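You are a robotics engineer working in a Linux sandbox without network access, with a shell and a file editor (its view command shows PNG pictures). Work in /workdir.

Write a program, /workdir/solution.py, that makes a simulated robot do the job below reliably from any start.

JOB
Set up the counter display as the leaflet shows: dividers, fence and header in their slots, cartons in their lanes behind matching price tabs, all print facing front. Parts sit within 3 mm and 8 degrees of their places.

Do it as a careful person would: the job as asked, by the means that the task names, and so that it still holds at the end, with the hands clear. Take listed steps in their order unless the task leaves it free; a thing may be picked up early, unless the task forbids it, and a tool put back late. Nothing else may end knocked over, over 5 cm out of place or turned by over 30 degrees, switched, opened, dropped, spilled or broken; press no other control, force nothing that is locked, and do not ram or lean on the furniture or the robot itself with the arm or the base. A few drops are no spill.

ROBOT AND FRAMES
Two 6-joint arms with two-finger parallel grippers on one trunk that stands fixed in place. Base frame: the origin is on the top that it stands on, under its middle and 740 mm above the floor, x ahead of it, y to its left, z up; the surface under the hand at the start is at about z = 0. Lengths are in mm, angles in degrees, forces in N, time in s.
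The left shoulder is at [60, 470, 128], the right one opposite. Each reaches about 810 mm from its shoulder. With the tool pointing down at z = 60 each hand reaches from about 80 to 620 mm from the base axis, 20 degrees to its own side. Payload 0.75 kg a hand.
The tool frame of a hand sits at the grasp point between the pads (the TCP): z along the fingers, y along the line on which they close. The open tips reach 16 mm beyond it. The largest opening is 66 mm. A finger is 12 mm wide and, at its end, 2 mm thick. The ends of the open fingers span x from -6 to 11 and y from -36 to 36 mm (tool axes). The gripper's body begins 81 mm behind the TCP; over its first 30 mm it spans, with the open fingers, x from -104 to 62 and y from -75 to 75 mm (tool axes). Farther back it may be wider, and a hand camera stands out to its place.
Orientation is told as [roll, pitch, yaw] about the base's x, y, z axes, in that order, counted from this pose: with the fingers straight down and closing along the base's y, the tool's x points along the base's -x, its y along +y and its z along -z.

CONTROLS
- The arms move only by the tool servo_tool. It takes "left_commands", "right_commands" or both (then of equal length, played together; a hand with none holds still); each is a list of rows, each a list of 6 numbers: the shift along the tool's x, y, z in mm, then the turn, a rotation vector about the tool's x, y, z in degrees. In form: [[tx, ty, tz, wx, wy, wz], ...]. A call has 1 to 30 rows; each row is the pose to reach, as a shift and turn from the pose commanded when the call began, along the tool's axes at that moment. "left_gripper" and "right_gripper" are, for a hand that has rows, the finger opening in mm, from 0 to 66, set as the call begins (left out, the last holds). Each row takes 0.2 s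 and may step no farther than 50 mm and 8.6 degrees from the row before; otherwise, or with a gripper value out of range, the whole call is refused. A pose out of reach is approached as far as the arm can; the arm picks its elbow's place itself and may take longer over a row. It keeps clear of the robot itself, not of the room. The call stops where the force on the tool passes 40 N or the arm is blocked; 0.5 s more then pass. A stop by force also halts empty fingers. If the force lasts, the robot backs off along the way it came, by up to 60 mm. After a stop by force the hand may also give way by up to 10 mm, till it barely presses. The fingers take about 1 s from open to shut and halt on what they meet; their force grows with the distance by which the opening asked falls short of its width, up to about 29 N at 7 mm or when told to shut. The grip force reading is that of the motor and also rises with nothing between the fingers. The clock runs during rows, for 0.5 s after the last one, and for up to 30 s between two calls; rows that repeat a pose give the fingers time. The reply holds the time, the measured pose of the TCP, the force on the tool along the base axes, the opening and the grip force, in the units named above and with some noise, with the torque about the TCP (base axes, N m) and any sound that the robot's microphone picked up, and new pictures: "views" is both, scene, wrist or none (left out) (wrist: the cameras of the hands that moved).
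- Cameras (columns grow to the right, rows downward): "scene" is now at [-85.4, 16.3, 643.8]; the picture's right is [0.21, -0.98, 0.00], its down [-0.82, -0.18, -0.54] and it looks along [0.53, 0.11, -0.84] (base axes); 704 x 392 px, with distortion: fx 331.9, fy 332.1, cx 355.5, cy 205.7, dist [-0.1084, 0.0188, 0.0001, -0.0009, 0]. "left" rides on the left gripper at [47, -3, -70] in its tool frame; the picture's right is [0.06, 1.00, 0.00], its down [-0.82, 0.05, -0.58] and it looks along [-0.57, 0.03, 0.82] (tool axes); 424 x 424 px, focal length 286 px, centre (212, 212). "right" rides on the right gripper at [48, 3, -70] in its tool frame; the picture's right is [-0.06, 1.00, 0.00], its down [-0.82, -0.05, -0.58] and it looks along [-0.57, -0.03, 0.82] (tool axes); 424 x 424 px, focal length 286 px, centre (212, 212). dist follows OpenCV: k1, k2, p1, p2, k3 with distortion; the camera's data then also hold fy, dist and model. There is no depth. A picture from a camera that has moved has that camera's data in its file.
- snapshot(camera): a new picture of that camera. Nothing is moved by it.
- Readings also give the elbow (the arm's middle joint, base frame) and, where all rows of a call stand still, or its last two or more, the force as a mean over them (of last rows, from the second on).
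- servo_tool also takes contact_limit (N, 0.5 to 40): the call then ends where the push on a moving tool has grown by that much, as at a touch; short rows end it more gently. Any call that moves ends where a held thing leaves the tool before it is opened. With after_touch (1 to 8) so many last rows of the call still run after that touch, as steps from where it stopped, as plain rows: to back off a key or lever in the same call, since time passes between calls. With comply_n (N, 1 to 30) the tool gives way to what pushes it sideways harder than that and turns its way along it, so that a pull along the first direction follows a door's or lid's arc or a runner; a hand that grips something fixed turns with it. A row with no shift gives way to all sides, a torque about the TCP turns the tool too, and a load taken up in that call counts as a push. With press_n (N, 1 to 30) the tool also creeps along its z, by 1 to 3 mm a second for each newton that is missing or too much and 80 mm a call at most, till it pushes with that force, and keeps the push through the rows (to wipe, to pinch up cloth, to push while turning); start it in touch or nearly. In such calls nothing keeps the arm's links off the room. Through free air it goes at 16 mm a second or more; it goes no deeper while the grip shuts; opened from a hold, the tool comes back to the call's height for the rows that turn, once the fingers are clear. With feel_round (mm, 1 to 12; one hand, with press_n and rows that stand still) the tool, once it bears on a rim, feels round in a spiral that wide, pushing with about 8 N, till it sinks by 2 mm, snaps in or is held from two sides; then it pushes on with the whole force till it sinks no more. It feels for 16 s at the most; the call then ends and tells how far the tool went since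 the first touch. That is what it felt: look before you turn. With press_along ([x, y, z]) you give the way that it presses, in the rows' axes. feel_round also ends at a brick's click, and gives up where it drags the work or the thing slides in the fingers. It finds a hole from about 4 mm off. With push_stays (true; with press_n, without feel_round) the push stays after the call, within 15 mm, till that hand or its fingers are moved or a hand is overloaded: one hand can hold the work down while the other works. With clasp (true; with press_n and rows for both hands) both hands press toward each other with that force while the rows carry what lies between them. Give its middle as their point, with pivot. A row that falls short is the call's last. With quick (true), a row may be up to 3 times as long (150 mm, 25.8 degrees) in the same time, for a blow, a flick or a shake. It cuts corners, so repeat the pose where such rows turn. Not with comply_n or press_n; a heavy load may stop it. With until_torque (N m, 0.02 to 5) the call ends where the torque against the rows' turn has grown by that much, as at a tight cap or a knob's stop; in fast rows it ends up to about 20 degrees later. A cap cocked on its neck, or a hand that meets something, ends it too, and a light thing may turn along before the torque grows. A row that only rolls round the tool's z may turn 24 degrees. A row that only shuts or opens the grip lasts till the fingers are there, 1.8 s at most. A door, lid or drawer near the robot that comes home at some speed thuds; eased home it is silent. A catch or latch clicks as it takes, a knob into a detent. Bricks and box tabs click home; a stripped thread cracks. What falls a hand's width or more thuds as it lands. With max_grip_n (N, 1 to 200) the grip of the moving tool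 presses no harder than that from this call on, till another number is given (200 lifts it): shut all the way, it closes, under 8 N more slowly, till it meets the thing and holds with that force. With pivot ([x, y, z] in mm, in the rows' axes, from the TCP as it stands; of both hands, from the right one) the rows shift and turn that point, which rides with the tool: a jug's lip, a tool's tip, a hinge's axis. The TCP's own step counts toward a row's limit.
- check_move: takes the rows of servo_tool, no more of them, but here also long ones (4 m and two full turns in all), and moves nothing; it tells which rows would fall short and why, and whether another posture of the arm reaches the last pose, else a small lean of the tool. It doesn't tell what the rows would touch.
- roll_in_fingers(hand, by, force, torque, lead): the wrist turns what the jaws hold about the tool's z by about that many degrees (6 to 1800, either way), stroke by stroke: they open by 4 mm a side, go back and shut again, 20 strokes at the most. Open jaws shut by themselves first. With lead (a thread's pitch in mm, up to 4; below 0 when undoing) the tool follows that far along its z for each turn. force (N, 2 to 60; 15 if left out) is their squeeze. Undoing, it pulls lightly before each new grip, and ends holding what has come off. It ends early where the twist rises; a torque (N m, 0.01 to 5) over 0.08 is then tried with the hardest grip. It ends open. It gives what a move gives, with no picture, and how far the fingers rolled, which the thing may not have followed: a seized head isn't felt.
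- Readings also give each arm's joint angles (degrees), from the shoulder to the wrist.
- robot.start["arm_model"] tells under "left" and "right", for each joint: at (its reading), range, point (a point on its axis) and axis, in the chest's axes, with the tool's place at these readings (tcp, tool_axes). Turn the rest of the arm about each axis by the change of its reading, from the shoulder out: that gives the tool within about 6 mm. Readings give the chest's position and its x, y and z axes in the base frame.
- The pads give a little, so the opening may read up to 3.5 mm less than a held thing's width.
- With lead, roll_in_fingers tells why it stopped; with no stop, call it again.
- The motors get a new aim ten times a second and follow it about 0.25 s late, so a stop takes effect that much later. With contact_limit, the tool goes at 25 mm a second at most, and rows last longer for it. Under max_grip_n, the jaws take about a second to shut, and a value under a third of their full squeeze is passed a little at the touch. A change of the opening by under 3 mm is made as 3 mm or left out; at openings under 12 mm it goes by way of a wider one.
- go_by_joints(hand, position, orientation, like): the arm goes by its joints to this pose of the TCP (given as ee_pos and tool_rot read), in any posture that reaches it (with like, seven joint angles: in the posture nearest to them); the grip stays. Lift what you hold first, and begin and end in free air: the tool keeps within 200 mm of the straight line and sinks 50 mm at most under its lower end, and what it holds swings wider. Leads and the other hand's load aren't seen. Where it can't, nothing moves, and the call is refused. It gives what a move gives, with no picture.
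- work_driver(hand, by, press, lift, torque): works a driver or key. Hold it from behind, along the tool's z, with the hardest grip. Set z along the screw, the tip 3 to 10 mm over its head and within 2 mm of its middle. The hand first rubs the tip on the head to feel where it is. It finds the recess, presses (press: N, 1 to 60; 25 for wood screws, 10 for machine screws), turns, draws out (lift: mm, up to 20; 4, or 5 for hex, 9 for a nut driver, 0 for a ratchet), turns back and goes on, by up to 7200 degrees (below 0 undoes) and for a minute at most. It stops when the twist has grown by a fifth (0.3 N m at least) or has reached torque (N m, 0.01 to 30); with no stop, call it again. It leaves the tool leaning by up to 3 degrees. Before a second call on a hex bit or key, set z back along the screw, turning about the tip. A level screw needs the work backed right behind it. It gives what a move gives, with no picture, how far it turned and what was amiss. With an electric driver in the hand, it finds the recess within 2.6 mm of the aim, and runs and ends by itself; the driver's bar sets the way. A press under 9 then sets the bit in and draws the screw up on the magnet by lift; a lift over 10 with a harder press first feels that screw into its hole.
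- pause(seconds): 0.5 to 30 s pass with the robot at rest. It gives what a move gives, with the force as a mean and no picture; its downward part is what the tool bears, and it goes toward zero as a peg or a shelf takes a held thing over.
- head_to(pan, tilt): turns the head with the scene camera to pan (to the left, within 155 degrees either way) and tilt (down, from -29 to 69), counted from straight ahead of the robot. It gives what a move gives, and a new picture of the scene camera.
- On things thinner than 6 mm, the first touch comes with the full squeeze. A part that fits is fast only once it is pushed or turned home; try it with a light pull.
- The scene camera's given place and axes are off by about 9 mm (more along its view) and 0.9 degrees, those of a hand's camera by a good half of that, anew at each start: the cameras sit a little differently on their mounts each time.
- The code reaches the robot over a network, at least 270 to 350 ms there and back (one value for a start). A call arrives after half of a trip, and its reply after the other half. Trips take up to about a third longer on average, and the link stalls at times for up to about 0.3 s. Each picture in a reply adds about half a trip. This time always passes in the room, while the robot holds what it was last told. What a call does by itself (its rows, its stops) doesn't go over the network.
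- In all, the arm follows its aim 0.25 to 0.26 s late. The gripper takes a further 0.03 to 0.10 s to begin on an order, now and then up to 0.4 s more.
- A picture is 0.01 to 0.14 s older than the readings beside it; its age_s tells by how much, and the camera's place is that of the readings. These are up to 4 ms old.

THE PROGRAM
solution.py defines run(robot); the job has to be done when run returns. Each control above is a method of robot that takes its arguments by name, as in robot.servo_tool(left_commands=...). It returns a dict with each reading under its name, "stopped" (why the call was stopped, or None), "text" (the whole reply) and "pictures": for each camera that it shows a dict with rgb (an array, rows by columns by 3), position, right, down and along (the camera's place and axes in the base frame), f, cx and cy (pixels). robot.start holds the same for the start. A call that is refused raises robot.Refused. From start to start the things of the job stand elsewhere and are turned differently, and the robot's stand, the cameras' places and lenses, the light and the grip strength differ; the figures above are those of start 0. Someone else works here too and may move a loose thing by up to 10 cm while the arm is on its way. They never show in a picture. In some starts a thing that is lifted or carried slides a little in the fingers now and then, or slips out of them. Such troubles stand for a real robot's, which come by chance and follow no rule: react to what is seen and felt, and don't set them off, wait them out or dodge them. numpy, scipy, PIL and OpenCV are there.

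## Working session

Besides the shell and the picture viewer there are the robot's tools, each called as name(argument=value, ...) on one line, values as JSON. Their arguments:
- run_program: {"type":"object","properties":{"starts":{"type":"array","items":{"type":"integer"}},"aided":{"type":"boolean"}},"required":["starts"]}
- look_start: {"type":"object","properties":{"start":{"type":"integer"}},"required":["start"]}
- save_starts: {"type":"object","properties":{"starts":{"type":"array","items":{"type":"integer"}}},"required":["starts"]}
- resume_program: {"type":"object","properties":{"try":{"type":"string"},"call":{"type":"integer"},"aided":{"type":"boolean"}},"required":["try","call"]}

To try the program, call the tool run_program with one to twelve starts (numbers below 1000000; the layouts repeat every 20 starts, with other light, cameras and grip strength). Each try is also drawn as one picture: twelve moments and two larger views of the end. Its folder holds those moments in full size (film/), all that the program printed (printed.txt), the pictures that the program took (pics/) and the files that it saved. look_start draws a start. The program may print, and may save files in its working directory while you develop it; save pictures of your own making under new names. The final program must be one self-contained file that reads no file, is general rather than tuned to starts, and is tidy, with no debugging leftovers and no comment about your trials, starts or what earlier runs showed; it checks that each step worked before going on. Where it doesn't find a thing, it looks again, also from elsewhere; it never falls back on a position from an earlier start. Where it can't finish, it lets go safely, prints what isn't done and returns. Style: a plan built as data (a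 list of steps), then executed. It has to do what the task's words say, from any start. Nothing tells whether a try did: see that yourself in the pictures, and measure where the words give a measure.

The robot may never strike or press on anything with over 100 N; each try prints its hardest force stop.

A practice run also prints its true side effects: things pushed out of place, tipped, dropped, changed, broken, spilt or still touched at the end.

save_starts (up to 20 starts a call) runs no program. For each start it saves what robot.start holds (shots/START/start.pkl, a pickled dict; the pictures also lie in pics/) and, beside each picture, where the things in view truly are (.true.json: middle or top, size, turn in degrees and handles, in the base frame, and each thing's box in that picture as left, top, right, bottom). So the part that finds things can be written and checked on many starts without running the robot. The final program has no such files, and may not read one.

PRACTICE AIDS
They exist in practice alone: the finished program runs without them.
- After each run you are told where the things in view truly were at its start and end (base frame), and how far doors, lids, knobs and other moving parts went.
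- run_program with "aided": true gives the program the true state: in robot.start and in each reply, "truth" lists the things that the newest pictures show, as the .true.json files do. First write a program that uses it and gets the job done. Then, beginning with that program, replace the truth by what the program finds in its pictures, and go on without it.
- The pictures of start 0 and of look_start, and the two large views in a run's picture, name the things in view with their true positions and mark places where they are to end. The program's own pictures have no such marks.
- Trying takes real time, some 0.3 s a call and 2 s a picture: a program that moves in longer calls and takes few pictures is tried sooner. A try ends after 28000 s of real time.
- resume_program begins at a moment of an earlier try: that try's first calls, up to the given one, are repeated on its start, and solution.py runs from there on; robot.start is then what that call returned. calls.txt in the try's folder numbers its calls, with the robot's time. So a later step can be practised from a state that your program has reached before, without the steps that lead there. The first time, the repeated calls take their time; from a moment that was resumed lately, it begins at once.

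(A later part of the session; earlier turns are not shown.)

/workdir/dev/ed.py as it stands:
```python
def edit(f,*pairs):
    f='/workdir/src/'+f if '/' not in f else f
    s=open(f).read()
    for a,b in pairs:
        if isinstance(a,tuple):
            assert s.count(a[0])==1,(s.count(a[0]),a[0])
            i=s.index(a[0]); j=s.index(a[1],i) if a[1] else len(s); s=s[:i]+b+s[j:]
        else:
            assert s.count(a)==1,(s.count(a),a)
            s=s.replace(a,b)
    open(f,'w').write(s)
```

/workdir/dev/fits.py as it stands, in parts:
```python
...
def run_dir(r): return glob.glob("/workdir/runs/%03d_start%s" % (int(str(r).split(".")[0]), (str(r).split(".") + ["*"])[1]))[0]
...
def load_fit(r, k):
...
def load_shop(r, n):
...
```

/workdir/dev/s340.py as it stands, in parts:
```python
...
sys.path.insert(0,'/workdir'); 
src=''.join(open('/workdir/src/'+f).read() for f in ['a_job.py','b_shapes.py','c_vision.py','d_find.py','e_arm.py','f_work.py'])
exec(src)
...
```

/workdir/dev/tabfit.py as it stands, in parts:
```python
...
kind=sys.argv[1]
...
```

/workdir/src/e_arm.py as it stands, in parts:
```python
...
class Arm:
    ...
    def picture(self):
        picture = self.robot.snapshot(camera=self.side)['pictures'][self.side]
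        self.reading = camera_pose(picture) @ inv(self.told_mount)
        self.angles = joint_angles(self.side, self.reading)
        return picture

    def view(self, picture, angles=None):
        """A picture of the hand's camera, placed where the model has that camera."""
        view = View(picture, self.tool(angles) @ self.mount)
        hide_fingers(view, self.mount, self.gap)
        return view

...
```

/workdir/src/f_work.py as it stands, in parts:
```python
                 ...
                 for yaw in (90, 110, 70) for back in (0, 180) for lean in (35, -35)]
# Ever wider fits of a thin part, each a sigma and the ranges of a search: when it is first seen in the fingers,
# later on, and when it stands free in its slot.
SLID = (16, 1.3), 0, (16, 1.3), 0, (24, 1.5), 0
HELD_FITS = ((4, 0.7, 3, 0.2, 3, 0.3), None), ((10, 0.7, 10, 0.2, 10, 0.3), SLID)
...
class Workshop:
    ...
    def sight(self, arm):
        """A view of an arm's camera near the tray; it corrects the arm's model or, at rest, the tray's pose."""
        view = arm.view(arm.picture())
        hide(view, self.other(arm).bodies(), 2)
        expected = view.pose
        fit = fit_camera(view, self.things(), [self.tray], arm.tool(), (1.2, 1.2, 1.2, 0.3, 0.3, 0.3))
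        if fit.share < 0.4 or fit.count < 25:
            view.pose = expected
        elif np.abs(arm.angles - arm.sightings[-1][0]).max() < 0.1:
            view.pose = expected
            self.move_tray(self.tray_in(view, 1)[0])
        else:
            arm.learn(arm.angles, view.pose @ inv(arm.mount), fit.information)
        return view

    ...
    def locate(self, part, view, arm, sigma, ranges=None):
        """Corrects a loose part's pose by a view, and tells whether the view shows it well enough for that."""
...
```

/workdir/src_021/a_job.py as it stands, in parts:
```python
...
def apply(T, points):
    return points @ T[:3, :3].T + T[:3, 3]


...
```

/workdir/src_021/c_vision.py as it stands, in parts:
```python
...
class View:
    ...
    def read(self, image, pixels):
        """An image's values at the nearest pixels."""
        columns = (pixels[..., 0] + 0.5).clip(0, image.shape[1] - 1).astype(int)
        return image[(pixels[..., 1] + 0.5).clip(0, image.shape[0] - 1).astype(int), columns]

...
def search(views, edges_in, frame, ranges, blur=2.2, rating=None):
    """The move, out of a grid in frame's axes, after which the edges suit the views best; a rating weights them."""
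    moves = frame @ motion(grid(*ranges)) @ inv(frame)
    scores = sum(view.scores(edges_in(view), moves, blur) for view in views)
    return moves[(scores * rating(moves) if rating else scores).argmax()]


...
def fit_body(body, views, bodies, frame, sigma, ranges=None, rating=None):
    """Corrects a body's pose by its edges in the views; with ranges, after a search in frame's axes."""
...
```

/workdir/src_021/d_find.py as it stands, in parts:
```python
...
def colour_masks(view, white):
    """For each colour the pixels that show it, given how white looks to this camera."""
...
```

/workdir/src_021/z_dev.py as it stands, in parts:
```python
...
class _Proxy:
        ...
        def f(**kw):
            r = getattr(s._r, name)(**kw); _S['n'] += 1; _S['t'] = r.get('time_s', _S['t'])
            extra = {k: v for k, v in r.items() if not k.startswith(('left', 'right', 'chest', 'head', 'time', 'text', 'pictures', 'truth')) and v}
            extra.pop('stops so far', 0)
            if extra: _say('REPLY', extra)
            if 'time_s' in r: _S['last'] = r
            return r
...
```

View /workdir/pics/f.png

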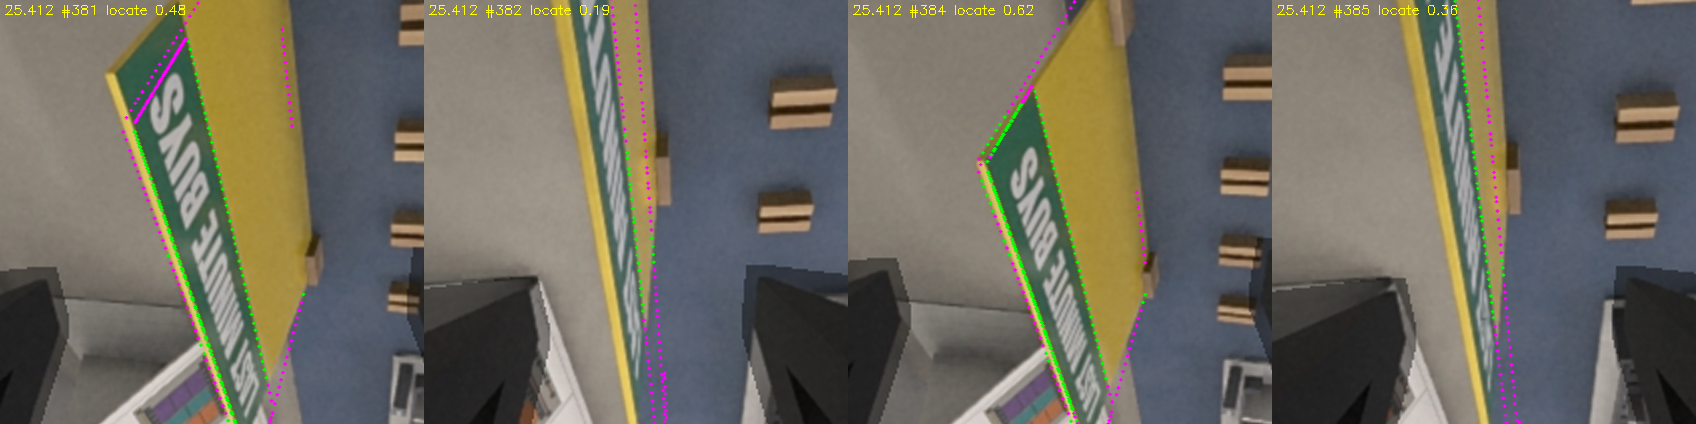

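```bash
cd /workdir/dev; python hit.py 25.413:339,341,343,345 && cp ../pics/f.png ../pics/g.png; python hit.py 25.409:305,307,309,311; python -c "
import cv2,numpy as np
a,b=cv2.imread('../pics/g.png'),cv2.imread('../pics/f.png'); cv2.imwrite('../pics/f.png',np.vstack([a,b]))"; grep -n "def learn_print" -A62 ../src/c_vision.py
```

```text
212:def learn_print(part, view):
213-    part.prints = {grain: top_print(view, part, part.pose, grain) for grain in GRAINS}
214-
215-
216-def fit_print(part, view, frame, sigma, ranges):
217-    """Corrects a part's pose by the print on its top, as it was seen before; the share is how alike they are."""
218-    def moved(step):
219-        return frame @ motion(step) @ inv(frame) @ part.pose
220-
221-    def misfit(step, grain):
222-        return top_print(view, part, moved(step), grain) - part.prints[grain]
223-
224-    steps, prior = grid(*ranges), np.diag((0.03 / np.array(sigma, float)) ** 2)
225-    step = steps[np.argmin([norm(misfit(step, GRAINS[0])) for step in steps])].astype(float)
226-    for grain in np.repeat(GRAINS, 4):
227-        slopes = 5 * np.array([misfit(step + nudge, grain) - misfit(step - nudge, grain) for nudge in np.eye(6) / 10])
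228-        step -= np.linalg.solve(slopes @ slopes.T + prior, slopes @ misfit(step, grain) + prior @ step)
229-    likeness = 1 - norm(misfit(step, GRAINS[-1])) ** 2
230-    part.pose = moved(step)
231-    return Fit(likeness, len(part.prints[GRAINS[0]]), None)
232-
233-
234-def camera_pose(picture):
235-    """A picture's camera pose as the robot tells it."""
236-    T = shift(*picture['position'])
237-    T[:3, :3] = Rotation.from_matrix(np.array([picture['right'], picture['down'], picture['along']]).T).as_matrix()
238-    return T
239-
240-
```

View /workdir/pics/f.png

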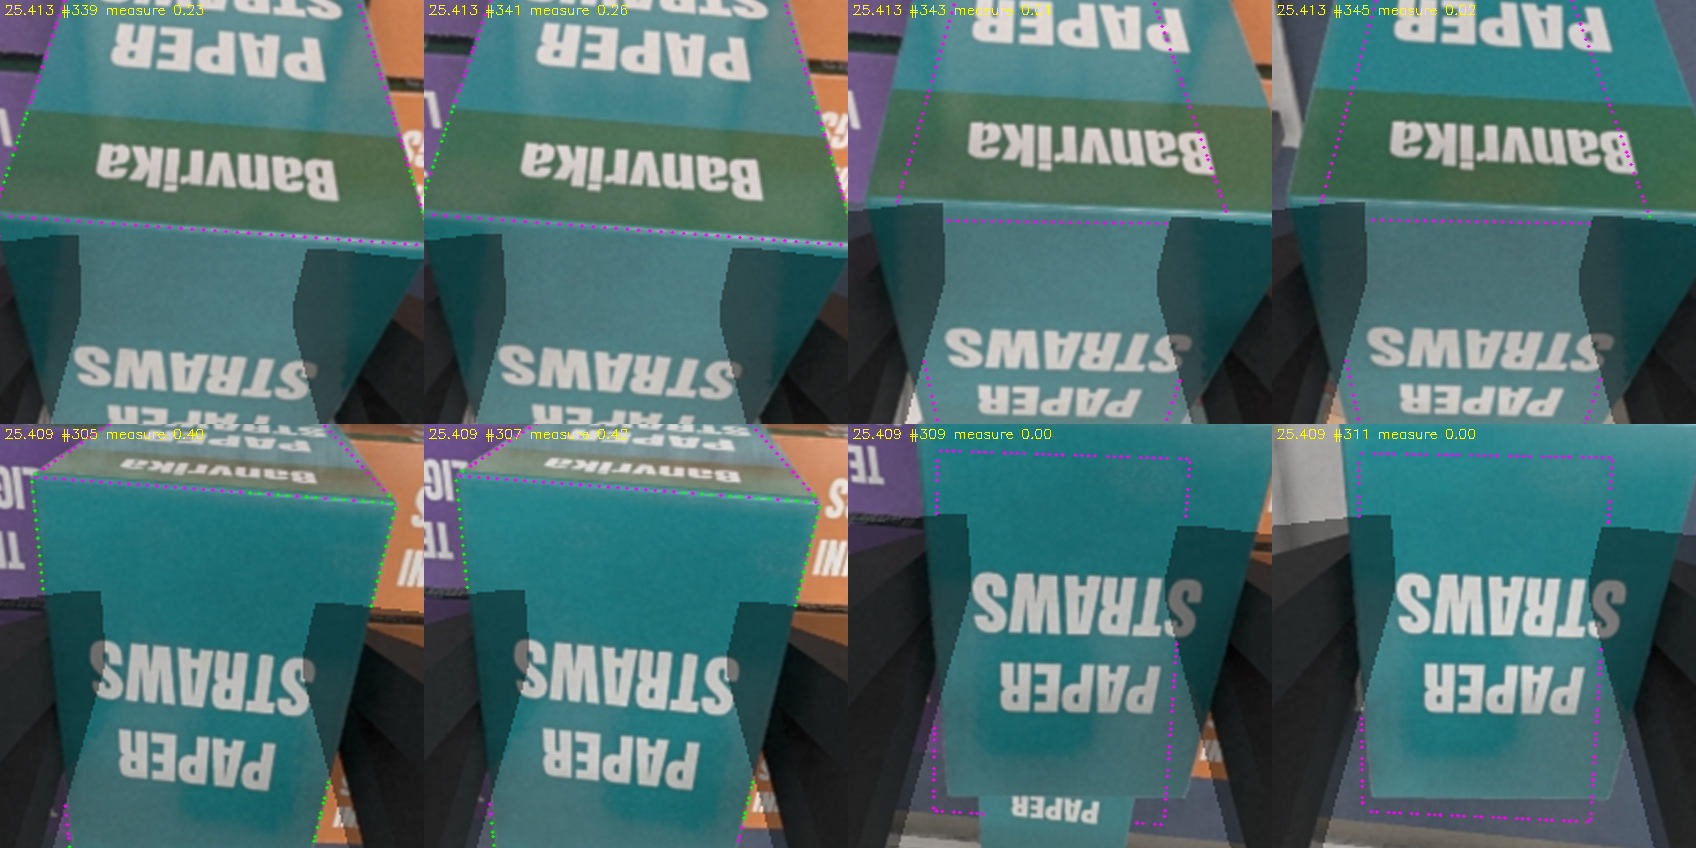

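```bash
cd /workdir/dev; cat > drift.py <<'E'
import re,glob,sys,numpy as np
np.set_printoptions(precision=2,suppress=True,linewidth=200)
num=lambda s:[float(x) for x in re.findall(r'-?\d+\.?\d*',s)]
for r in sys.argv[1:]:
    D={'left':[],'right':[]}; S={'left':[],'right':[]}; feels=0;n=0; calls=[]
    for f in glob.glob('/workdir/runs/%03d_start*/trace.txt'%int(r)):
        L=open(f).read().split('\n'); n+=1; calls.append(max(int(l[1:].split()[0]) for l in L if l.startswith('[')))
        for i,l in enumerate(L):
            if ' settle ' in l:
                side=l.split()[3]; S[side].append(num(l.split(side)[1])[:3])
            if ' glide ' in l and ' settle ' in L[i-1] and i+2<len(L) and 'carton' in L[i+2]:
                side=l.split()[3]; D[side].append(num(l.split(side)[1]))
            if ' feel ' in l and 'carton' in L[i+2]: feels+=1
    print('run',r,n,'carton feels',feels,'calls',np.median(calls))
    for s in D:
        d=np.array(D[s]); print(' ',s,len(d),'mean',d.mean(0)[[0,1,2,6,7,8]],'sd',d.std(0)[[0,1,2,6,7,8]],'|y|>1.8: %.2f'%(abs(d[:,1])>1.8).mean(),'settle sd',np.std(S[s],0))
E
python drift.py 20 21 25; grep -h calibrated ../runs/025_*/trace.txt | sed 's/\[\[.*\]\]//' | head -8
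```

```text
run 20 12 carton feels 19 calls 711.5
  left 168 mean [ 0.04 -0.01  0.71  0.76 -2.05  1.47] sd [0.48 0.55 1.55 1.39 3.12 1.88] |y|>1.8: 0.01 settle sd [0.42 0.46 1.06]
  right 89 mean [-0.05  0.16  0.95  0.25  0.18  1.86] sd [0.5  0.52 1.3  0.99 1.33 2.27] |y|>1.8: 0.00 settle sd [0.41 0.43 0.87]
run 21 12 carton feels 21 calls 694.0
  left 171 mean [ 0.03 -0.05  0.61  0.46 -1.45  1.51] sd [0.51 0.66 1.78 1.29 2.84 1.62] |y|>1.8: 0.03 settle sd [0.46 0.47 1.09]
  right 84 mean [-0.02  0.22  0.87  0.38  0.66  1.57] sd [0.49 0.58 1.21 0.77 0.96 1.41] |y|>1.8: 0.01 settle sd [0.43 0.43 0.92]
run 25 12 carton feels 23 calls 694.0
  left 202 mean [ 0.05 -0.07  0.72  0.55 -1.54  1.7 ] sd [0.51 0.77 1.81 1.21 2.7  2.03] |y|>1.8: 0.04 settle sd [0.43 0.48 1.04]
  right 59 mean [0.22 0.11 0.79 0.29 0.62 1.67] sd [0.58 0.6  1.3  1.1  1.37 1.8 ] |y|>1.8: 0.00 settle sd [0.4  0.44 0.85]
[20 44s] calibrated left 7  slack [-0.01 -0.94 -0.5   0.08  0.02 -0.01]
[35 79s] calibrated right 7  slack [ 0.12 -0.8  -0.59 -0.18  0.15  0.34]
[18 38s] calibrated left 6  slack [-0.03 -0.89 -0.54 -0.07  0.02 -0.03]
[33 72s] calibrated right 7  slack [-0.07 -0.95 -0.58  0.19 -0.   -0.09]
[16 37s] calibrated left 5  slack [-0.01 -0.96 -0.69 -0.    0.18 -0.16]
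[31 72s] calibrated right 7  slack [-0.04 -0.88 -0.55  0.11  0.   -0.01]
[18 38s] calibrated left 6  slack [ 0.04 -0.91 -0.73 -0.15  0.21  0.15]
[33 72s] calibrated right 7  slack [ 0.03 -0.79 -0.63  0.08  0.15 -0.03]
```

```bash
cd /workdir/dev; sed -n 1,23p fits.py; grep -n "^def search" -A75 ../src/c_vision.py
```

```text
from lib import *
def run_dir(r): return glob.glob("/workdir/runs/%03d_start%s" % (int(str(r).split(".")[0]), (str(r).split(".") + ["*"])[1]))[0]
OLD = {(150,146,130):'table',(62,80,106):'mat',(160,122,75):'wood',(215,215,208):'white',(86,90,92):'grey',(48,48,46):'black'}
OLD = {k: COLOURS[v] for k, v in OLD.items()}
def tags(r): return [(int(m[0]), m[1], m[2]) for m in __import__('re').findall(r'#(\d+) (?:cam|body) (\w+) (.*)', open(run_dir(r) + '/trace.txt').read())]
def pics(r, side, n=99):
    out = []
    for f in sorted(glob.glob(run_dir(r) + f'/pics/*_{side}.json'))[1:n + 1]:
        p = json.load(open(f)); p['rgb'] = cv2.imread(f[:-4] + 'png')[..., ::-1]; out.append(p)
    return out
def load_fit(r, k):
    d = pickle.load(open(f'{run_dir(r)}/fits/{k:03d}.pkl', 'rb'))
    views = []
    for v in d['views']:
        V = View.__new__(View); V.pose, V.focal, V.centre = v['pose'], v['focal'], v['centre']
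        V.image = cv2.imdecode(v['png'], 1).astype(np.float32); V.free = np.unpackbits(v['free'])[:V.image[..., 0].size].reshape(V.image.shape[:2]); views.append(V)
    bodies = []
    for b in d['bodies']:
        if b['kind']: B = Part([k for k in SURVEY_ORDER if k.name == b['kind']][0], b['pose'])
        else:
            B = Body.__new__(Body); B.low, B.high, B.colours, B.pose = b['low'], b['high'], np.array([OLD.get(tuple(c), c) for c in b['colours']], float), b['pose']
        bodies.append(B)
    return d, views, bodies, [bodies[i] for i in d['target']]
169:def search(views, edges_in, frame, ranges, blur=2.2, rating=None):
170-    """The move, out of a grid in frame's axes, after which the edges suit the views best; a rating weights them."""
171-    moves = frame @ motion(grid(*ranges)) @ inv(frame)
172-    scores = sum(view.scores(edges_in(view), moves, blur) for view in views)
173-    return moves[(scores * rating(moves) if rating else scores).argmax()]
174-
175-
176-def fit_camera(view, bodies, wanted, frame, sigma, ranges=None):
177-    """Corrects a view's pose by the wanted bodies; with ranges, after a search in the camera's own axes."""
178-    def edges_in(seen):
179-        return seen.edges(bodies, wanted)
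180-
181-    def move(change):
182-        view.pose = inv(change) @ view.pose
183-
184-    jump = search([view], edges_in, view.pose, ranges) if ranges else np.eye(4)
185-    move(jump)
186-    return align([view], edges_in, move, frame, sigma, (10, 5, 3, 2) if ranges else (5, 3, 2), jump)
187-
188-
189-def fit_body(body, views, bodies, frame, sigma, ranges=None, rating=None):
190-    """Corrects a body's pose by its edges in the views; with ranges, after a search in frame's axes."""
191-    def edges_in(view):
192-        return view.edges(bodies, [body], 3.5)
193-
194-    def move(change):
195-        body.pose = change @ body.pose
196-
197-    jump = search(views, edges_in, frame, ranges, rating=rating) if ranges else np.eye(4)
198-    move(jump)
199-    return align(views, edges_in, move, frame, sigma, (6, 4, 2, 2), jump, SWELL if body.thin else 0.001)
200-
201-
202-def top_print(view, part, pose, grain):
203-    """The print on a part's top as a view shows it for a pose of the part: details of about grain mm, normalised."""
204-    xs, ys = (np.arange(2 - half, half - 2, grain) for half in part.half[:2])
205-    points = np.dstack([*np.meshgrid(xs, ys), np.full((len(ys), len(xs)), part.half[2])])
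206-    pixels = view.project(apply(pose, points))[0]
207-    image = ndimage.map_coordinates(view.softened(grain), pixels.T[::-1], order=1, mode='nearest')
208-    detail = (image - cv2.GaussianBlur(image, (0, 0), 3)) * np.outer(np.hanning(len(xs)), np.hanning(len(ys))) ** 0.5
209-    return detail.ravel() / (norm(detail) + 1e-6)
210-
211-
212-def learn_print(part, view):
213-    part.prints = {grain: top_print(view, part, part.pose, grain) for grain in GRAINS}
214-
215-
216-def fit_print(part, view, frame, sigma, ranges):
217-    """Corrects a part's pose by the print on its top, as it was seen before; the share is how alike they are."""
218-    def moved(step):
219-        return frame @ motion(step) @ inv(frame) @ part.pose
220-
221-    def misfit(step, grain):
222-        return top_print(view, part, moved(step), grain) - part.prints[grain]
223-
224-    steps, prior = grid(*ranges), np.diag((0.03 / np.array(sigma, float)) ** 2)
225-    step = steps[np.argmin([norm(misfit(step, GRAINS[0])) for step in steps])].astype(float)
226-    for grain in np.repeat(GRAINS, 4):
227-        slopes = 5 * np.array([misfit(step + nudge, grain) - misfit(step - nudge, grain) for nudge in np.eye(6) / 10])
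228-        step -= np.linalg.solve(slopes @ slopes.T + prior, slopes @ misfit(step, grain) + prior @ step)
229-    likeness = 1 - norm(misfit(step, GRAINS[-1])) ** 2
230-    part.pose = moved(step)
231-    return Fit(likeness, len(part.prints[GRAINS[0]]), None)
232-
233-
234-def camera_pose(picture):
235-    """A picture's camera pose as the robot tells it."""
236-    T = shift(*picture['position'])
237-    T[:3, :3] = Rotation.from_matrix(np.array([picture['right'], picture['down'], picture['along']]).T).as_matrix()
238-    return T
239-
240-
```

```bash
cd /workdir/dev; cat > wide.py <<'E'
from fits import *
import re
rows=[]
for r in sys.argv[1:]:
  for f in sorted(glob.glob('/workdir/runs/%03d_start*/trace.txt'%int(r))):
    run=r+'.'+f.split('start')[1].split('/')[0]
    for k,name in re.findall(r'#(\d+) body locate (header|fence|divider|\w+ tab)',open(f).read()):
        d,views,bodies,(p,)=load_fit(run,int(k))
        frame,sigma,ranges=d['args']
        if ranges is not None or sigma[0]!=1: continue
        out=[]
        for sg,rg in ((sigma,None),((4,1,0.3,0.3,1.5,0.5),((12,1),0,0,0,(3,1.5),0))):
            p.pose=d['before']; fit=fit_body(p,views,bodies,frame,sg,rg)
            top=p.half*(0,0,1); out+=[fit.share,fit.count,(apply(inv(frame)@p.pose,top)-apply(inv(frame)@d['before'],top))[0]]
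        rows.append((name[-6:],run,k,*out))
for name in sorted({r[0] for r in rows}):
    R=[r for r in rows if r[0]==name]; A=np.array([r[3:] for r in R])
    print(name,len(R),'narrow share',np.percentile(A[:,0],(0,10,50)).round(2),'wide',np.percentile(A[:,3],(0,10,50)).round(2),'sd move',A[:,2].std().round(2),A[:,5].std().round(2))
    for r in R:
        if abs(r[5]-r[8])>2.5: print('   ',r[1],r[2],np.round(r[3:],2))
E
python wide.py 20 21 25
```

```text
al tab 36 narrow share [0.43 0.47 0.61] wide [0.44 0.49 0.62] sd move 0.55 0.57
fence 36 narrow share [0.04 0.41 0.76] wide [0.43 0.48 0.76] sd move 0.46 0.52
ge tab 36 narrow share [0.28 0.33 0.44] wide [0.32 0.34 0.44] sd move 0.34 0.35
header 41 narrow share [0.16 0.67 0.91] wide [0.61 0.72 0.91] sd move 0.77 2.03
    25.412 382 [  0.16  28.     0.42   0.88 299.     8.75]
    25.412 385 [  0.36  53.    -0.19   0.87 311.     8.13]
ivider 144 narrow share [0.45 0.56 0.76] wide [0.51 0.59 0.82] sd move 0.51 0.6
le tab 37 narrow share [0.24 0.4  0.64] wide [0.2  0.46 0.63] sd move 0.33 0.34
```

```bash
cd /workdir/dev; python - <<'E'
from ed import edit
edit('f_work.py',('''        view = arm.view(arm.picture())
        if not self.locate(part, view, arm, (2, 2, 1, 1, 1, 2) if by_edges or giver else (1, 1, 0.3, 0.3, 0.3, 0.5)):
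''','''        view = arm.view(arm.picture())
        fit = LOOSE_FIT if by_edges or giver else LEANING_FIT if max(part.kind.size) > 100 else STANDING_FIT
        if not self.locate(part, view, arm, *fit):
'''),('''# Ever wider fits of a thin part, each a sigma and the ranges of a search: when it is first seen in the fingers,
# later on, and when it stands free in its slot.
''','''# A fit is a sigma and the ranges of a search. These are for the last look at a part before the fingers take it.
STANDING_FIT, LOOSE_FIT = ((1, 1, 0.3, 0.3, 0.3, 0.5), None), ((2, 2, 1, 1, 1, 2), None)
LEANING_FIT = (4, 1, 0.3, 0.3, 1.5, 0.5), ((12, 1), 0, 0, 0, (3, 1.5), 0)
# Ever wider fits of a thin part: when it is first seen in the fingers, later on, and when it stands free in its slot.
'''))
E
cat > wide2.py <<'E'
from fits import *
import re
for r in sys.argv[1:]:
  for f in sorted(glob.glob('/workdir/runs/%03d_start*/trace.txt'%int(r))):
    run=r+'.'+f.split('start')[1].split('/')[0]
    n=max(int(x.split('shop')[-1][:-4]) for x in glob.glob(run_dir(run)+'/shop*.pkl'))
    w=load_shop(run,n)
    for k,name in re.findall(r'#(\d+) body locate (header)',open(f).read()):
        d,views,bodies,(p,)=load_fit(run,int(k))
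        frame,sigma,ranges=d['args']
        if ranges is not None or sigma[0]!=1: continue
        arm=w.arms[1]; out=[]
        for rated in (0,1):
            p.pose=d['before']
            rating=partial(plainness,views[0],colour_masks(views[0],arm.white),bodies,p) if rated else None
            fit=fit_body(p,views,bodies,frame,*LEANING_FIT,rating); top=p.half*(0,0,1)
            out+=[fit.share,(apply(inv(frame)@p.pose,top)-apply(inv(frame)@d['before'],top))[0]]
        print(run,k,np.round(out,2),end=' | ')
E
python wide2.py 20 21 25
```

```text
20.260 332 [ 0.91 -0.22  0.91 -0.22] | 20.263 336 [  0.79  -0.54   0.2  -18.66] | 20.264 338 [ 0.9  -0.44  0.9  -0.44] | 20.265 348 [ 0.9  -1.22  0.9  -1.22] | 20.265 373 [  0.81   0.88   0.11 -14.5 ] | 20.269 343 [ 1.   -0.97  0.99 -0.97] | 20.271 332 [ 0.81 -0.72  0.81 -0.72] | 20.272 375 [ 0.91 -0.41  0.91 -0.41] | 20.273 315 [  0.98  -0.43   0.   -12.35] | 20.274 344 [  0.83  -0.27   0.   -12.01] | 20.278 330 [ 0.99 -0.54  1.   -0.54] | 20.292 397 [  0.98   0.34   0.   -13.55] | 20.312 421 [0.97 1.82 0.96 1.82] | 21.320 331 [0.99 1.12 0.99 1.12] | 21.321 352 [ 0.86 -0.8   0.88 -0.81] | 21.322 346 [  0.91  -1.56   0.   -11.2 ] | 21.325 351 [ 0.9  -1.5   0.93 -1.49] | 21.326 351 [ 0.76 -0.49  0.76 -0.49] | 21.329 319 [ 0.97 -0.19  0.97 -0.2 ] | 21.332 349 [0.97 1.41 0.98 1.42] | 21.333 349 [ 0.97 -0.69  0.63 -0.68] | 21.337 334 [ 0.75 -1.5   0.75 -1.5 ] | 21.339 348 [ 0.98 -0.57  0.98 -0.57] | 21.352 406 [ 0.86 -0.26  0.86 -0.26] | 21.352 443 [  0.67  -0.56   0.04 -12.4 ] | 21.372 343 [  0.61   1.14   0.16 -17.58] | 25.340 339 [  0.61  -0.28   0.14 -16.31] | 25.400 315 [ 0.99 -0.28  0.99 -0.28] | 25.402 354 [ 0.67 -0.13  0.67 -0.13] | 25.406 350 [ 0.72 -0.74  0.62 -0.74] | 25.407 333 [  0.98  -0.77   0.   -13.21] | 25.409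 332 [  1.    -0.44   0.   -14.08] | 25.410 352 [ 0.95 -0.34  0.95 -0.34] | 25.412 382 [0.88 8.75 0.2  0.44] | 25.412 385 [ 0.87  8.13  0.37 -0.15] | 25.412 392 [0.98 0.64 0.   0.  ] | 25.412 418 [  0.92   0.94   0.15 -14.16] | 25.413 389 [ 0.88 -1.21  0.91 -1.2 ] | 25.415 344 [ 1.   -0.25  1.   -0.25] | 25.417 364 [  0.84   0.3    0.19 -16.  ] | 25.419 362 [ 0.92 -0.52  0.92 -0.52] | 
```

```bash
cd /workdir; sed -n 1,168p src/c_vision.py; cat src/d_find.py
```

```text
# -------------------------------------------------------------------------------------------------------- seeing

# Samples along edges as a camera should see them: their places in the room and in the picture, the direction
# across the edge, the change of the colour's logarithm in that direction (a unit vector, and its size), and
# whether that direction leads out of the body (1), into it (-1) or neither.
Edges = namedtuple('Edges', 'points pixels across change contrast outward')
GRAINS = (1.5, 0.8, 0.4)  # mm between the samples of a print, from coarse to fine
SWELL = 1.0  # pixels by which blur and glints may widen a thin part, whose width is thus no guide to its distance
DARK = 14  # added to a brightness before its logarithm is taken
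Fit = namedtuple('Fit', 'share count information')  # share of the samples that met an edge, and how many did


class View:
    """A picture and the pose of its camera (x right, y down, z along the view)."""

    def __init__(self, picture, pose):
        self.pose = pose
        self.focal = np.array([picture['f'], picture.get('fy', picture['f'])])
        self.centre = np.array([picture['cx'], picture['cy']]) - 0.5
        rgb = np.asarray(picture['rgb'])
        self.free = np.zeros(rgb.shape[:2], np.uint8)  # pixels that show the room
        self.free[3:-3, 3:-3] = 1
        if 'dist' in picture:
            lens = np.array([[self.focal[0], 0, self.centre[0]], [0, self.focal[1], self.centre[1]], [0, 0, 1]])
            rgb = cv2.undistort(rgb, lens, np.array(picture['dist'], float))
        self.image = cv2.GaussianBlur(rgb.astype(np.float32), (0, 0), 0.6)

    @lru_cache(maxsize=8)
    def softened(self, grain):
        """The picture's brightness, blurred to suit samples that lie grain mm apart close to the camera."""
        return cv2.GaussianBlur(self.image.sum(2).astype(float), (0, 0), 2 * grain)

    def project(self, points):
        local = apply(inv(self.pose), points)
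        return local[..., :2] / np.maximum(local[..., 2:], 1e-3) * self.focal + self.centre, local[..., 2]

    def rays(self, pixels):
        return np.c_[(pixels - self.centre) / self.focal, np.ones(len(pixels))] @ self.pose[:3, :3].T

    def at_height(self, pixel, z):
        ray = self.rays(np.array([pixel], float))[0]
        return self.pose[:3, 3] + ray * (z - self.pose[2, 3]) / min(ray[2], -1e-3)

    def read(self, image, pixels):
        """An image's values at the nearest pixels."""
        columns = (pixels[..., 0] + 0.5).clip(0, image.shape[1] - 1).astype(int)
        return image[(pixels[..., 1] + 0.5).clip(0, image.shape[0] - 1).astype(int), columns]

    def cast(self, bodies, pixels):
        """What should show at these pixels: depth, body, box, colour, and how far the face looks up."""
        rays, n = self.rays(pixels), len(pixels)
        depth, owner, boxes, facing = np.full(n, np.inf), np.full(n, -1), np.zeros(n, int), np.ones(n)
        colour = np.tile(np.array(COLOURS['table'], float), (n, 1))
        for index, body in enumerate(bodies):
            far, box, normal = body.cast(self.pose[:3, 3], rays)
            hit = far < depth
            depth[hit], owner[hit], boxes[hit], facing[hit] = far[hit], index, box[hit], normal[hit].clip(0)
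            colour[hit] = body.colours[box[hit]]
        return depth, owner, boxes, colour, facing

    def shown(self, bodies, body, points):
        """Which of some points in a body's frame should be seen among all the bodies, and at which pixels."""
        pixels = self.project(apply(body.pose, points))[0]
        seen = (self.read(self.free, pixels) > 0) & (self.cast(bodies, pixels)[1] == bodies.index(body))
        return seen, pixels[seen]

    def edges(self, bodies, wanted, spacing=5.0):
        """The edges of the wanted bodies that should be seen among all the bodies."""
        rows = []
        for body in wanted:
            rims = body.rims
            toward = apply(inv(body.pose), self.pose[:3, 3]) - rims[:, :3]
            rims = rims[((rims[:, 6:9] * toward).sum(1) > 0) | ((rims[:, 9:12] * toward).sum(1) > 0)]
            points = apply(body.pose, rims[:, :3])
            pixels, depth = self.project(points)
            along = self.project(points + rims[:, 3:6] @ body.pose[:3, :3].T)[0] - pixels
            length = norm(along, axis=1) + 1e-9
            keep = (depth > 15) & (self.read(self.free, pixels) > 0)
            keep &= rims[:, 13] * length > 1.2 * norm(rims[:, 3:6], axis=1)
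            dense = np.where(rims[:, 14] < 0.3 * rims[:, 14].max(initial=0), 2, 1)  # short edges count double
            keep &= np.diff(np.floor(np.cumsum(length * keep * dense) / spacing), prepend=0) > 0
            rows.append(np.c_[points, pixels, along[:, 1] / length, -along[:, 0] / length, depth,
                              np.full(len(rims), bodies.index(body)), rims[:, 12]][keep])
        rows = np.vstack(rows)
        n, pixels, across = len(rows), rows[:, 3:5], rows[:, 5:7]
        seen = self.cast(bodies, np.vstack([pixels, pixels - 1.3 * across, pixels + 1.3 * across]))
        depth, owner, box, colour, facing = (values.reshape(3, n, *values.shape[1:]) for values in seen)
        own = (owner == rows[:, 8]) & (box == rows[:, 9])
        shade = np.where(colour[..., 2] > 180, 0.75, 0.56)  # of a side face against a top face
        before, after = np.log(colour * (shade + (1 - shade) * facing)[..., None] + DARK)[1:]
        size = norm(after - before, axis=1)
        # Between faces of one colour, only the rim of a top face can be relied on.
        sure = (colour[1] != colour[2]).any(1) | np.where(facing[1] > facing[2], own[1], own[2])
        keep = (depth[0] > rows[:, 7] - 0.4) & (own[1] | own[2]) & sure & (size > 0.3)
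        outward = (owner[1] == rows[:, 8]) * 1.0 - (owner[2] == rows[:, 8])
        change = (after - before) / size.clip(0.3)[:, None]
        return Edges(*(values[keep] for values in (rows[:, :3], pixels, across, change, size, outward)))

    def steps(self, edges, reach):
        """For each sample, the four likeliest colour steps within reach across it: offsets and merits."""
        if not len(edges.points):
            return np.zeros((0, 4)), np.zeros((0, 4))
        offsets = np.arange(-reach - 2, reach + 2.1, 0.5)
        line = edges.pixels[:, None] + offsets[:, None] * edges.across[:, None]
        along = edges.across[:, None, ::-1] * [1.2, -1.2]
        profile = sum(cv2.remap(self.image, (line + k * along).astype(np.float32), None, cv2.INTER_CUBIC,
                                borderMode=cv2.BORDER_REPLICATE) for k in (-1, 0, 1)).clip(0) / 3
        rise = ((profile[:, 2:] - profile[:, :-2]) * edges.change[:, None]).sum(2)
        a, b, c = rise[:, 1:-3], rise[:, 2:-2], rise[:, 3:-1]
        peak = (b > a) & (b >= c) & (b > 2.5) & (self.read(self.free, line[:, 3:-3]) > 0)
        where = offsets[3:-3] + 0.25 * (a - c) / np.minimum(a - 2 * b + c, -1e-6)
        jump = np.log((profile[:, 6:] + DARK) / (profile[:, :-6] + DARK))
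        size = (jump * edges.change[:, None]).sum(2)
        likeness = size / (norm(jump, axis=2) + 1e-6)
        merit = peak * (1.8 * size / edges.contrast[:, None]).clip(0, 1) * likeness.clip(0, 1) ** 2
        tint = (edges.change - edges.change.mean(1, keepdims=True)) * edges.contrast[:, None]  # shadows have none
        merit *= ((2.5 * (jump * tint[:, None]).sum(2) + 0.03) / ((tint ** 2).sum(1, keepdims=True) + 0.03)).clip(0, 1)
        best = np.argsort(-merit, axis=1)[:, :4]
        return np.take_along_axis(where * peak, best, 1), np.take_along_axis(merit, best, 1)

    def slopes(self, edges, frame):
        """Pixels by which each sample moves across its edge, per mm and degree of the edges in a frame's axes."""
        local, across = apply(inv(self.pose), edges.points), edges.across * self.focal
        pull = np.c_[across, -(across * local[:, :2]).sum(1) / local[:, 2]] / local[:, 2:]
        pull = pull @ self.pose[:3, :3].T @ frame[:3, :3]
        return np.c_[pull, np.radians(np.cross(apply(inv(frame), edges.points), pull))]

    def scores(self, edges, moves, blur):
        """How well the edges suit the picture after each of many moves."""
        soft = cv2.GaussianBlur(np.log(self.image + DARK), (0, 0), blur)
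        gradient = np.dstack([np.gradient(soft, axis=1), np.gradient(soft, axis=0)]) * self.free[..., None] * 3.4 * blur
        weights = np.c_[edges.change * edges.across[:, :1], edges.change * edges.across[:, 1:]]
        weights = (weights / edges.contrast[:, None]).astype(np.float32)
        cameras = (inv(self.pose) @ moves)[:, :3].astype(np.float32)
        total = np.zeros(len(moves))
        for i in range(0, len(weights), 1 + len(weights) // 250):
            local = cameras @ np.append(edges.points[i], 1).astype(np.float32)
            pixels = local[:, :2] / np.maximum(local[:, 2:], 1) * self.focal + self.centre
            total += (self.read(gradient, pixels) @ weights[i]).clip(-0.3, 1)
        return total


def align(views, edges_in, move, frame, sigma, reaches, done, swell=0.001):
    """Brings edges onto the pictures. move(D) moves them by D, and done is how far they were moved before.

    Sigma is how far off they may be, in frame's axes; swell is by how many pixels a view may widen their outline.
    """
    prior = np.diag(np.r_[sigma, [swell] * len(views)] ** -2.0)
    for reach in reaches:
        edges = [edges_in(view) for view in views]
        slopes = np.vstack([np.c_[view.slopes(e, frame), np.outer(e.outward, own)]
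                            for view, e, own in zip(views, edges, np.eye(len(views)))])
        where, merit = map(np.vstack, zip(*[view.steps(e, reach) for view, e in zip(views, edges)]))
        so_far, step = np.r_[six(inv(frame) @ done @ frame), np.zeros(len(views))], np.zeros(len(prior))
        for width in np.geomspace(0.6 * reach, max(0.6, 0.2 * reach), 6):
            votes = merit * np.exp(-0.5 * ((where - (slopes @ step)[:, None]) / width) ** 2)
            total = votes.sum(1)
            weight = total / (total + 0.15) * merit.max(1) / max(width, 1) ** 2
            information = (slopes.T * weight) @ slopes
            pull = slopes.T @ (weight * (votes * where).sum(1) / (total + 1e-9))
            step = np.linalg.solve(information + prior, pull - prior @ so_far)
        change = frame @ motion(step[:6]) @ inv(frame)
        move(change)
        done = change @ done
    count = int((total > 0.25).sum())
    return Fit(count / max(len(total), 1), count, information[:6, :6])


# Hue, its tolerance, and the least saturation, in the plane of log(red / green) and log(blue / green).
HUES = {'red': (-5, 20, 0.4), 'orange': (-45, 20, 0.38), 'yellow': (-83, 14, 0.4), 'green': (-142, 22, 0.2),
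        'teal': (181, 18, 0.14), 'purple': (58, 26, 0.17)}


def colour_masks(view, white):
    """For each colour the pixels that show it, given how white looks to this camera."""
    image = view.image * 212 / white + 8
    chroma = np.log(image[..., 0] / image[..., 1]) + 1j * np.log(image[..., 2] / image[..., 1])
    masks = {name: (np.abs(np.angle(chroma * np.exp(-1j * np.radians(hue)), deg=True)) < spread)
             & (np.abs(chroma) > least) for name, (hue, spread, least) in HUES.items()}
    masks['white'] = (np.abs(chroma) < 0.17) & (image[..., 1] > 118)
    masks['black'] = (np.abs(chroma) < 0.17) & (image[..., 1] < 75)
    return {name: mask & (view.free > 0) for name, mask in masks.items()}


def filled(mask):
    return ndimage.binary_fill_holes(ndimage.binary_closing(mask, iterations=2))


def outline(view, points, grow=0):
    """The pixels within the hull of some points."""
    mask = np.zeros(view.free.shape, np.uint8)
    pixels, depth = view.project(points)
    if (depth > 5).any():
        hull = cv2.convexHull((pixels[depth > 5].clip(-3000, 3000) * 16).astype(np.int32))
        cv2.fillConvexPoly(mask, hull, 1, shift=4)
    return cv2.dilate(mask, np.ones((2 * grow + 1, 2 * grow + 1), np.uint8)) > 0


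def hide(view, bodies, grow):
    """Takes what lies behind some bodies out of a view's free pixels."""
    for body in bodies:
        for low, high in zip(body.low, body.high):
            corners = low + np.indices((3, 3, 3)).reshape(3, -1).T / 2 * (high - low)
            view.free[outline(view, apply(body.pose, corners), grow)] = 0


def absence(view, masks, bodies, part):
    """The share of a part's pixels that show the bare mat or table instead."""
    inside = cv2.erode(outline(view, apply(part.pose, part.corners)).astype(np.uint8), np.ones((5, 5), np.uint8))
    pixels = np.argwhere(inside)[:, ::-1].astype(float)
    pixels = pixels[::1 + len(pixels) // 400]
    pixels = pixels[view.read(view.free, pixels) > 0]
    if len(pixels) < 25:
        return 0
    pixels = pixels[view.cast(bodies, pixels)[1] == bodies.index(part)]
    bare = ~filled(masks[part.kind.colour]) & ~np.any([masks[name] for name in (*HUES, 'black')], 0)
    return view.read(bare, pixels).sum() / max(len(pixels), 25)


def silhouette_match(view, evidence, box, corners):
    """Slides the outline of the corners about a box of the evidence; gives the best score and the outline's shift."""
    pixels = view.project(corners)[0]
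    margin = 2 + int(3 * view.focal[0] / view.project(corners.mean(0))[1])
    origin = np.floor(pixels.min(0)).astype(int) - margin
    size = np.ceil(pixels.max(0)).astype(int) + margin - origin + 1
    if size.max() > 900:
        return -1, (0, 0)
    inside = np.zeros(size[::-1], np.uint8)
    cv2.fillConvexPoly(inside, cv2.convexHull(((pixels - origin) * 16).astype(np.int32)), 255, cv2.LINE_AA, 4)
    inside = inside.astype(np.float32) / 255
    ring = cv2.dilate(inside, np.ones((2 * margin + 1, 2 * margin + 1), np.uint8)) - inside
    slack = np.maximum(np.array(box[2:]) - size, 0) // 2 + size // 4 + 3
    corner = origin - slack
    patch = cv2.warpAffine(evidence, np.float32([[1, 0, -corner[0]], [0, 1, -corner[1]]]), tuple(size + 2 * slack))
    score = cv2.matchTemplate(patch, inside, cv2.TM_CCORR) - cv2.matchTemplate(patch.clip(0), ring, cv2.TM_CCORR)
    _, best, _, at = cv2.minMaxLoc(score)
    return best / inside.sum(), np.array(at) - slack


def find_parts(view, masks, kind, known, ground, most):
    """Parts of a kind that a view shows and the known parts don't explain, the surest first.

    They are taken to stand upright; ground(point) is the height under a point, or None outside the work area.
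    """
    own = masks[kind.colour] | (masks['green'] & (kind is HEADER))
    if kind is not DIVIDER:
        own = filled(own)
    evidence = np.where(own, 1, -1).astype(np.float32)
    evidence[~own & (np.any([masks[name] for name in (*HUES, 'black')], 0) | (view.free == 0))] = 0
    for body in known:
        evidence[outline(view, apply(body.pose, body.shell), 2)] = 0
    probe, found = Part(kind, np.eye(4)), []
    yaws = np.arange(-90, 90, 3 if max(kind.size) > 100 else 10)
    while len(found) < most:
        _, _, boxes, middles = cv2.connectedComponentsWithStats((evidence > 0).astype(np.uint8))
        best = (0.3 if max(kind.size) > 50 else 0.15, None)
        for box, middle in zip(boxes[1:], middles[1:]):
            scale = view.focal[0] / view.project(view.at_height(middle, MAT))[1]
            if not 0.02 < box[4] / scale ** 2 / np.prod(sorted(kind.size)[1:]) < 12:
                continue
            under = ground(view.at_height(middle, MAT + probe.half[2]))
            for yaw in yaws if under is not None else []:
                probe.pose, z = turn('z', yaw), under + probe.half[2]
                centre = view.at_height(box[:2] + box[2:4] / 2, z)
                corners = apply(probe.pose, probe.corners) + centre
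                if probe.thin:  # its foot is hidden in a rack
                    corners[:, 2] = corners[:, 2].clip(under + 7)
                score, slid = silhouette_match(view, evidence, box[:4], corners)
                if score > best[0]:
                    best = score, shift(*view.at_height(box[:2] + box[2:4] / 2 + slid, z)) @ probe.pose
        if best[1] is None:
            break
        found.append(Part(kind, best[1]))
        evidence[outline(view, apply(best[1], probe.corners), 3)] = 0
    return found


def print_side(view, masks, bodies, part):
    """1 if the view shows the part's print where its pose has it, -1 if the part is the other way round, else 0."""
    x, y, z = part.half
    side = np.sign(apply(inv(part.pose), view.pose[:3, 3])[0])
    mark, *depths = ('green', 6, 30) if part.kind is HEADER else ('white', 7, 17) if part.thin else ('green', 3, 12)
    points = [(side * x, across, z - depth) for across in np.linspace(-0.8, 0.8, 25) * y
              for depth in np.linspace(*depths, 8)]
    pixels = view.shown(bodies, part, np.array(points))[1]
    if len(pixels) < 50:
        return 0
    marked, plain = (view.read(masks[name], pixels).mean() for name in (mark, part.kind.colour))
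    return -side if marked > 0.12 else side if marked < 0.03 and plain > 0.7 else 0


def fit_fallen(part, looks, others):
    """Finds how a part lies, from its colour in several views with their masks; gives the share it explains."""
    rows = []
    for view, masks in looks:
        middle, depth = view.project(part.pose[:3, 3])
        reach = max(110, norm(part.half) + 50)
        pixels = middle + grid((reach, reach / 27.4), (reach, reach / 27.4)) * view.focal / depth
        pixels = pixels[view.read(view.free, pixels) > 0]
        far, _, _, behind, _ = view.cast(others, pixels)
        coloured = view.read(filled(masks[part.kind.colour] | masks['green']), pixels)
        plain = view.read(filled(masks[part.kind.colour]), pixels)
        telling = (behind != part.colours[0]).any(1)
        if part.kind is DIVIDER:  # the table and all print look white as well
            telling = np.any([(behind == COLOURS[name]).all(1) for name in ('mat', 'wood', 'grey')], 0)
        votes = np.where(coloured, plain & telling, -1)
        rows.append(np.c_[np.tile(view.pose[:3, 3], (len(pixels), 1)), view.rays(pixels), far, votes][votes != 0])
    rows = np.vstack(rows).astype(np.float32)
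    half, chance = part.half.astype(np.float32)[:, None], np.random.default_rng(0)

    def scores(poses, rows):
        back = inv(poses)[:, :3].astype(np.float32)
        origins, rays = back[:, :, :3] @ rows[:, :3].T + back[:, :, 3:], back[:, :, :3] @ rows[:, 3:6].T + 1e-9
        middle, spread = -origins / rays, half / np.abs(rays)
        return ((middle - spread).max(1) < np.minimum((middle + spread).min(1), rows[:, 6])) @ rows[:, 7]

    places = motion(np.c_[grid((90, 15), (90, 15), (60, 15)), np.zeros((13 * 13 * 9, 3))]) @ part.pose
    lenient = np.c_[rows[::7, :7], rows[::7, 7].clip(-0.2)]  # its turn isn't known yet
    pose = places[scores(places, lenient).argmax()]
    sideways = np.cross(pose[:3, 3] - rows[:, :3], rows[:, 3:6])
    rows = rows[norm(sideways, axis=1) < (norm(part.half) + 20) * norm(rows[:, 3:6], axis=1)]
    poses = pose @ motion(np.c_[np.zeros((300, 3)), Rotation.random(300, random_state=0).as_rotvec(degrees=True)])
    for spread in np.geomspace(6, 0.5, 24):
        poses = poses[np.argsort(-scores(poses, rows))[:60]]
        poses = np.vstack([poses, poses[0] @ QUARTER_TURNS,
                           poses.repeat(4, 0) @ motion(chance.normal(0, spread, (240, 6)) * (1, 1, 1, 2, 2, 2))])
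    part.pose = poses[0]
    return scores(poses[:1], rows)[0] / max((rows[:, 7] > 0).sum(), 100)


def ink(part, spots):
    """How much of a part the print covers at spots, given in parts of its half size."""
    covers = (mark[6] * ((spots >= mark[0:6:2]) & (spots <= mark[1:6:2])).all(1) for mark in part.marks)
    return sum(covers, np.zeros(len(spots)))


def name_faces(part, looks, bodies):
    """Turns a part's own frame by quarter turns till its print lies where the views show it; else as it is to stand."""
    points, inked = [np.zeros((0, 3))], [[]]
    for (view, masks), side, axis in itertools.product(looks, (-1, 1), range(3)):
        spots = side * np.roll(FACE, axis, 1)
        toward = apply(inv(part.pose), view.pose[:3, 3]) - spots.mean(0) * part.half
        if side * toward[axis] > 0.25 * norm(toward):
            seen, pixels = view.shown(bodies, part, spots * part.half)
            plain, white, green = (view.read(masks[name], pixels) for name in (part.kind.colour, 'white', 'green'))
            lit = plain | white | green | (not part.thin)  # a thin part may stand in deep shadow
            points.append(spots[seen][lit])
            inked.append(~plain[lit])
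    alike = [turned for turned in QUARTER_TURNS if norm(part.half @ np.abs(turned[:3, :3]) - part.half) < 4]
    misfits = [norm(ink(part, np.vstack(points) @ turned[:3, :3]) - np.concatenate(inked))
               - 0.01 * (part.pose @ turned)[2, 2] - 0.0001 * (part.pose @ turned)[:2, 0].sum() for turned in alike]
    part.pose = part.pose @ alike[np.argmin(misfits)]


def plainness(view, masks, bodies, part, moves=np.eye(4)[None]):
    """After each of many moves: the share of a carton's bare top, or a thin part's bare face, that shows its colour."""
    spots = FACE[:, ::-1] @ levelling(part.pose)[:3, :3].T
    if part.thin:
        spots = FACE * (np.sign(apply(inv(part.pose), view.pose[:3, 3])[0]), 1, 1)
    points = spots[ink(part, spots) == 0] * part.half
    points = apply(part.pose, points[view.shown(bodies, part, points)[0]])
    pixels = view.project(np.einsum('mij,pj->mpi', moves[:, :3, :3], points) + moves[:, None, :3, 3])[0]
    return view.read(masks[part.kind.colour], pixels).sum(1) / view.read(view.free, pixels).sum(1).clip(10)


def finger_corners(gap, side):
    """Four corners of a finger's outline as its own camera sees it, in the tool frame."""
    corners = np.array([(-16.4, 4.0, -25), (-1.56, -0.12, 15.6), (8.1, 0.1, 16), (11.5, 2.2, -2)])
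    return (corners + (0, gap / 2, 0)) * (1, side, 1)


def hide_fingers(view, mount, gap):
    """Takes the hand's own fingers out of a view's free pixels."""
    hidden = np.zeros_like(view.free)
    for side in (-1, 1):
        a, b, c, d = view.project(apply(view.pose @ inv(mount), finger_corners(gap, side)))[0]
        inner, outer = (p + 900 * (q - p) / norm(q - p) for p, q in ((b, a), (c, d)))
        outer[1] = min(outer[1], c[1] + 80)  # the finger's root stands out beyond that line
        cv2.fillPoly(hidden, [np.array([inner, b, c, outer, (outer[0], inner[1])]).astype(np.int32)], 1)
    view.free[cv2.dilate(hidden, np.ones((11, 11), np.uint8)) > 0] = 0


def fit_mount(pictures, gap, mount):
    """The true pose of a hand's camera in the tool frame, from the fingers' outlines in its pictures."""
    views = [View(picture, mount) for picture in pictures]
    brightest = np.max([picture['rgb'] for picture in pictures], 0)  # only the fingers are dark in all of them
    steady = View({**pictures[0], 'rgb': brightest.clip(0.4 * np.percentile(brightest, 90))}, mount)

    def edges_in(view):
        points, across = [], []
        for side in (-1, 1):
            corners = finger_corners(gap, side)
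            for a, b, first, last, count in zip(corners, corners[1:], (0.35, 0.2, 0.1), (0.95, 0.8, 0.9), (30, 8, 20)):
                along = np.subtract(*view.project(np.array([b, a]))[0])
                points.append(np.linspace(a + first * (b - a), a + last * (b - a), count))
                across.append(np.tile(side * along[::-1] * [1, -1] / norm(along), (count, 1)))
        points = np.vstack(points)
        return Edges(points, view.project(points)[0], np.vstack(across), np.full((len(points), 3), 3 ** -0.5),
                     np.full(len(points), 0.8), np.zeros(len(points)))

    def move(change):
        for view in views:
            view.pose = inv(change) @ view.pose

    jump = search([steady], edges_in, np.eye(4), ((18, 1), (15, 1), (18, 1.5), 0, 0, 0), 1.5)
    move(jump)
    align(views, edges_in, move, shift(*mount[:3, 3]), (5, 5, 5, 0.3, 0.3, 0.3), (6, 4, 2, 2), jump)
    return views[0].pose
```

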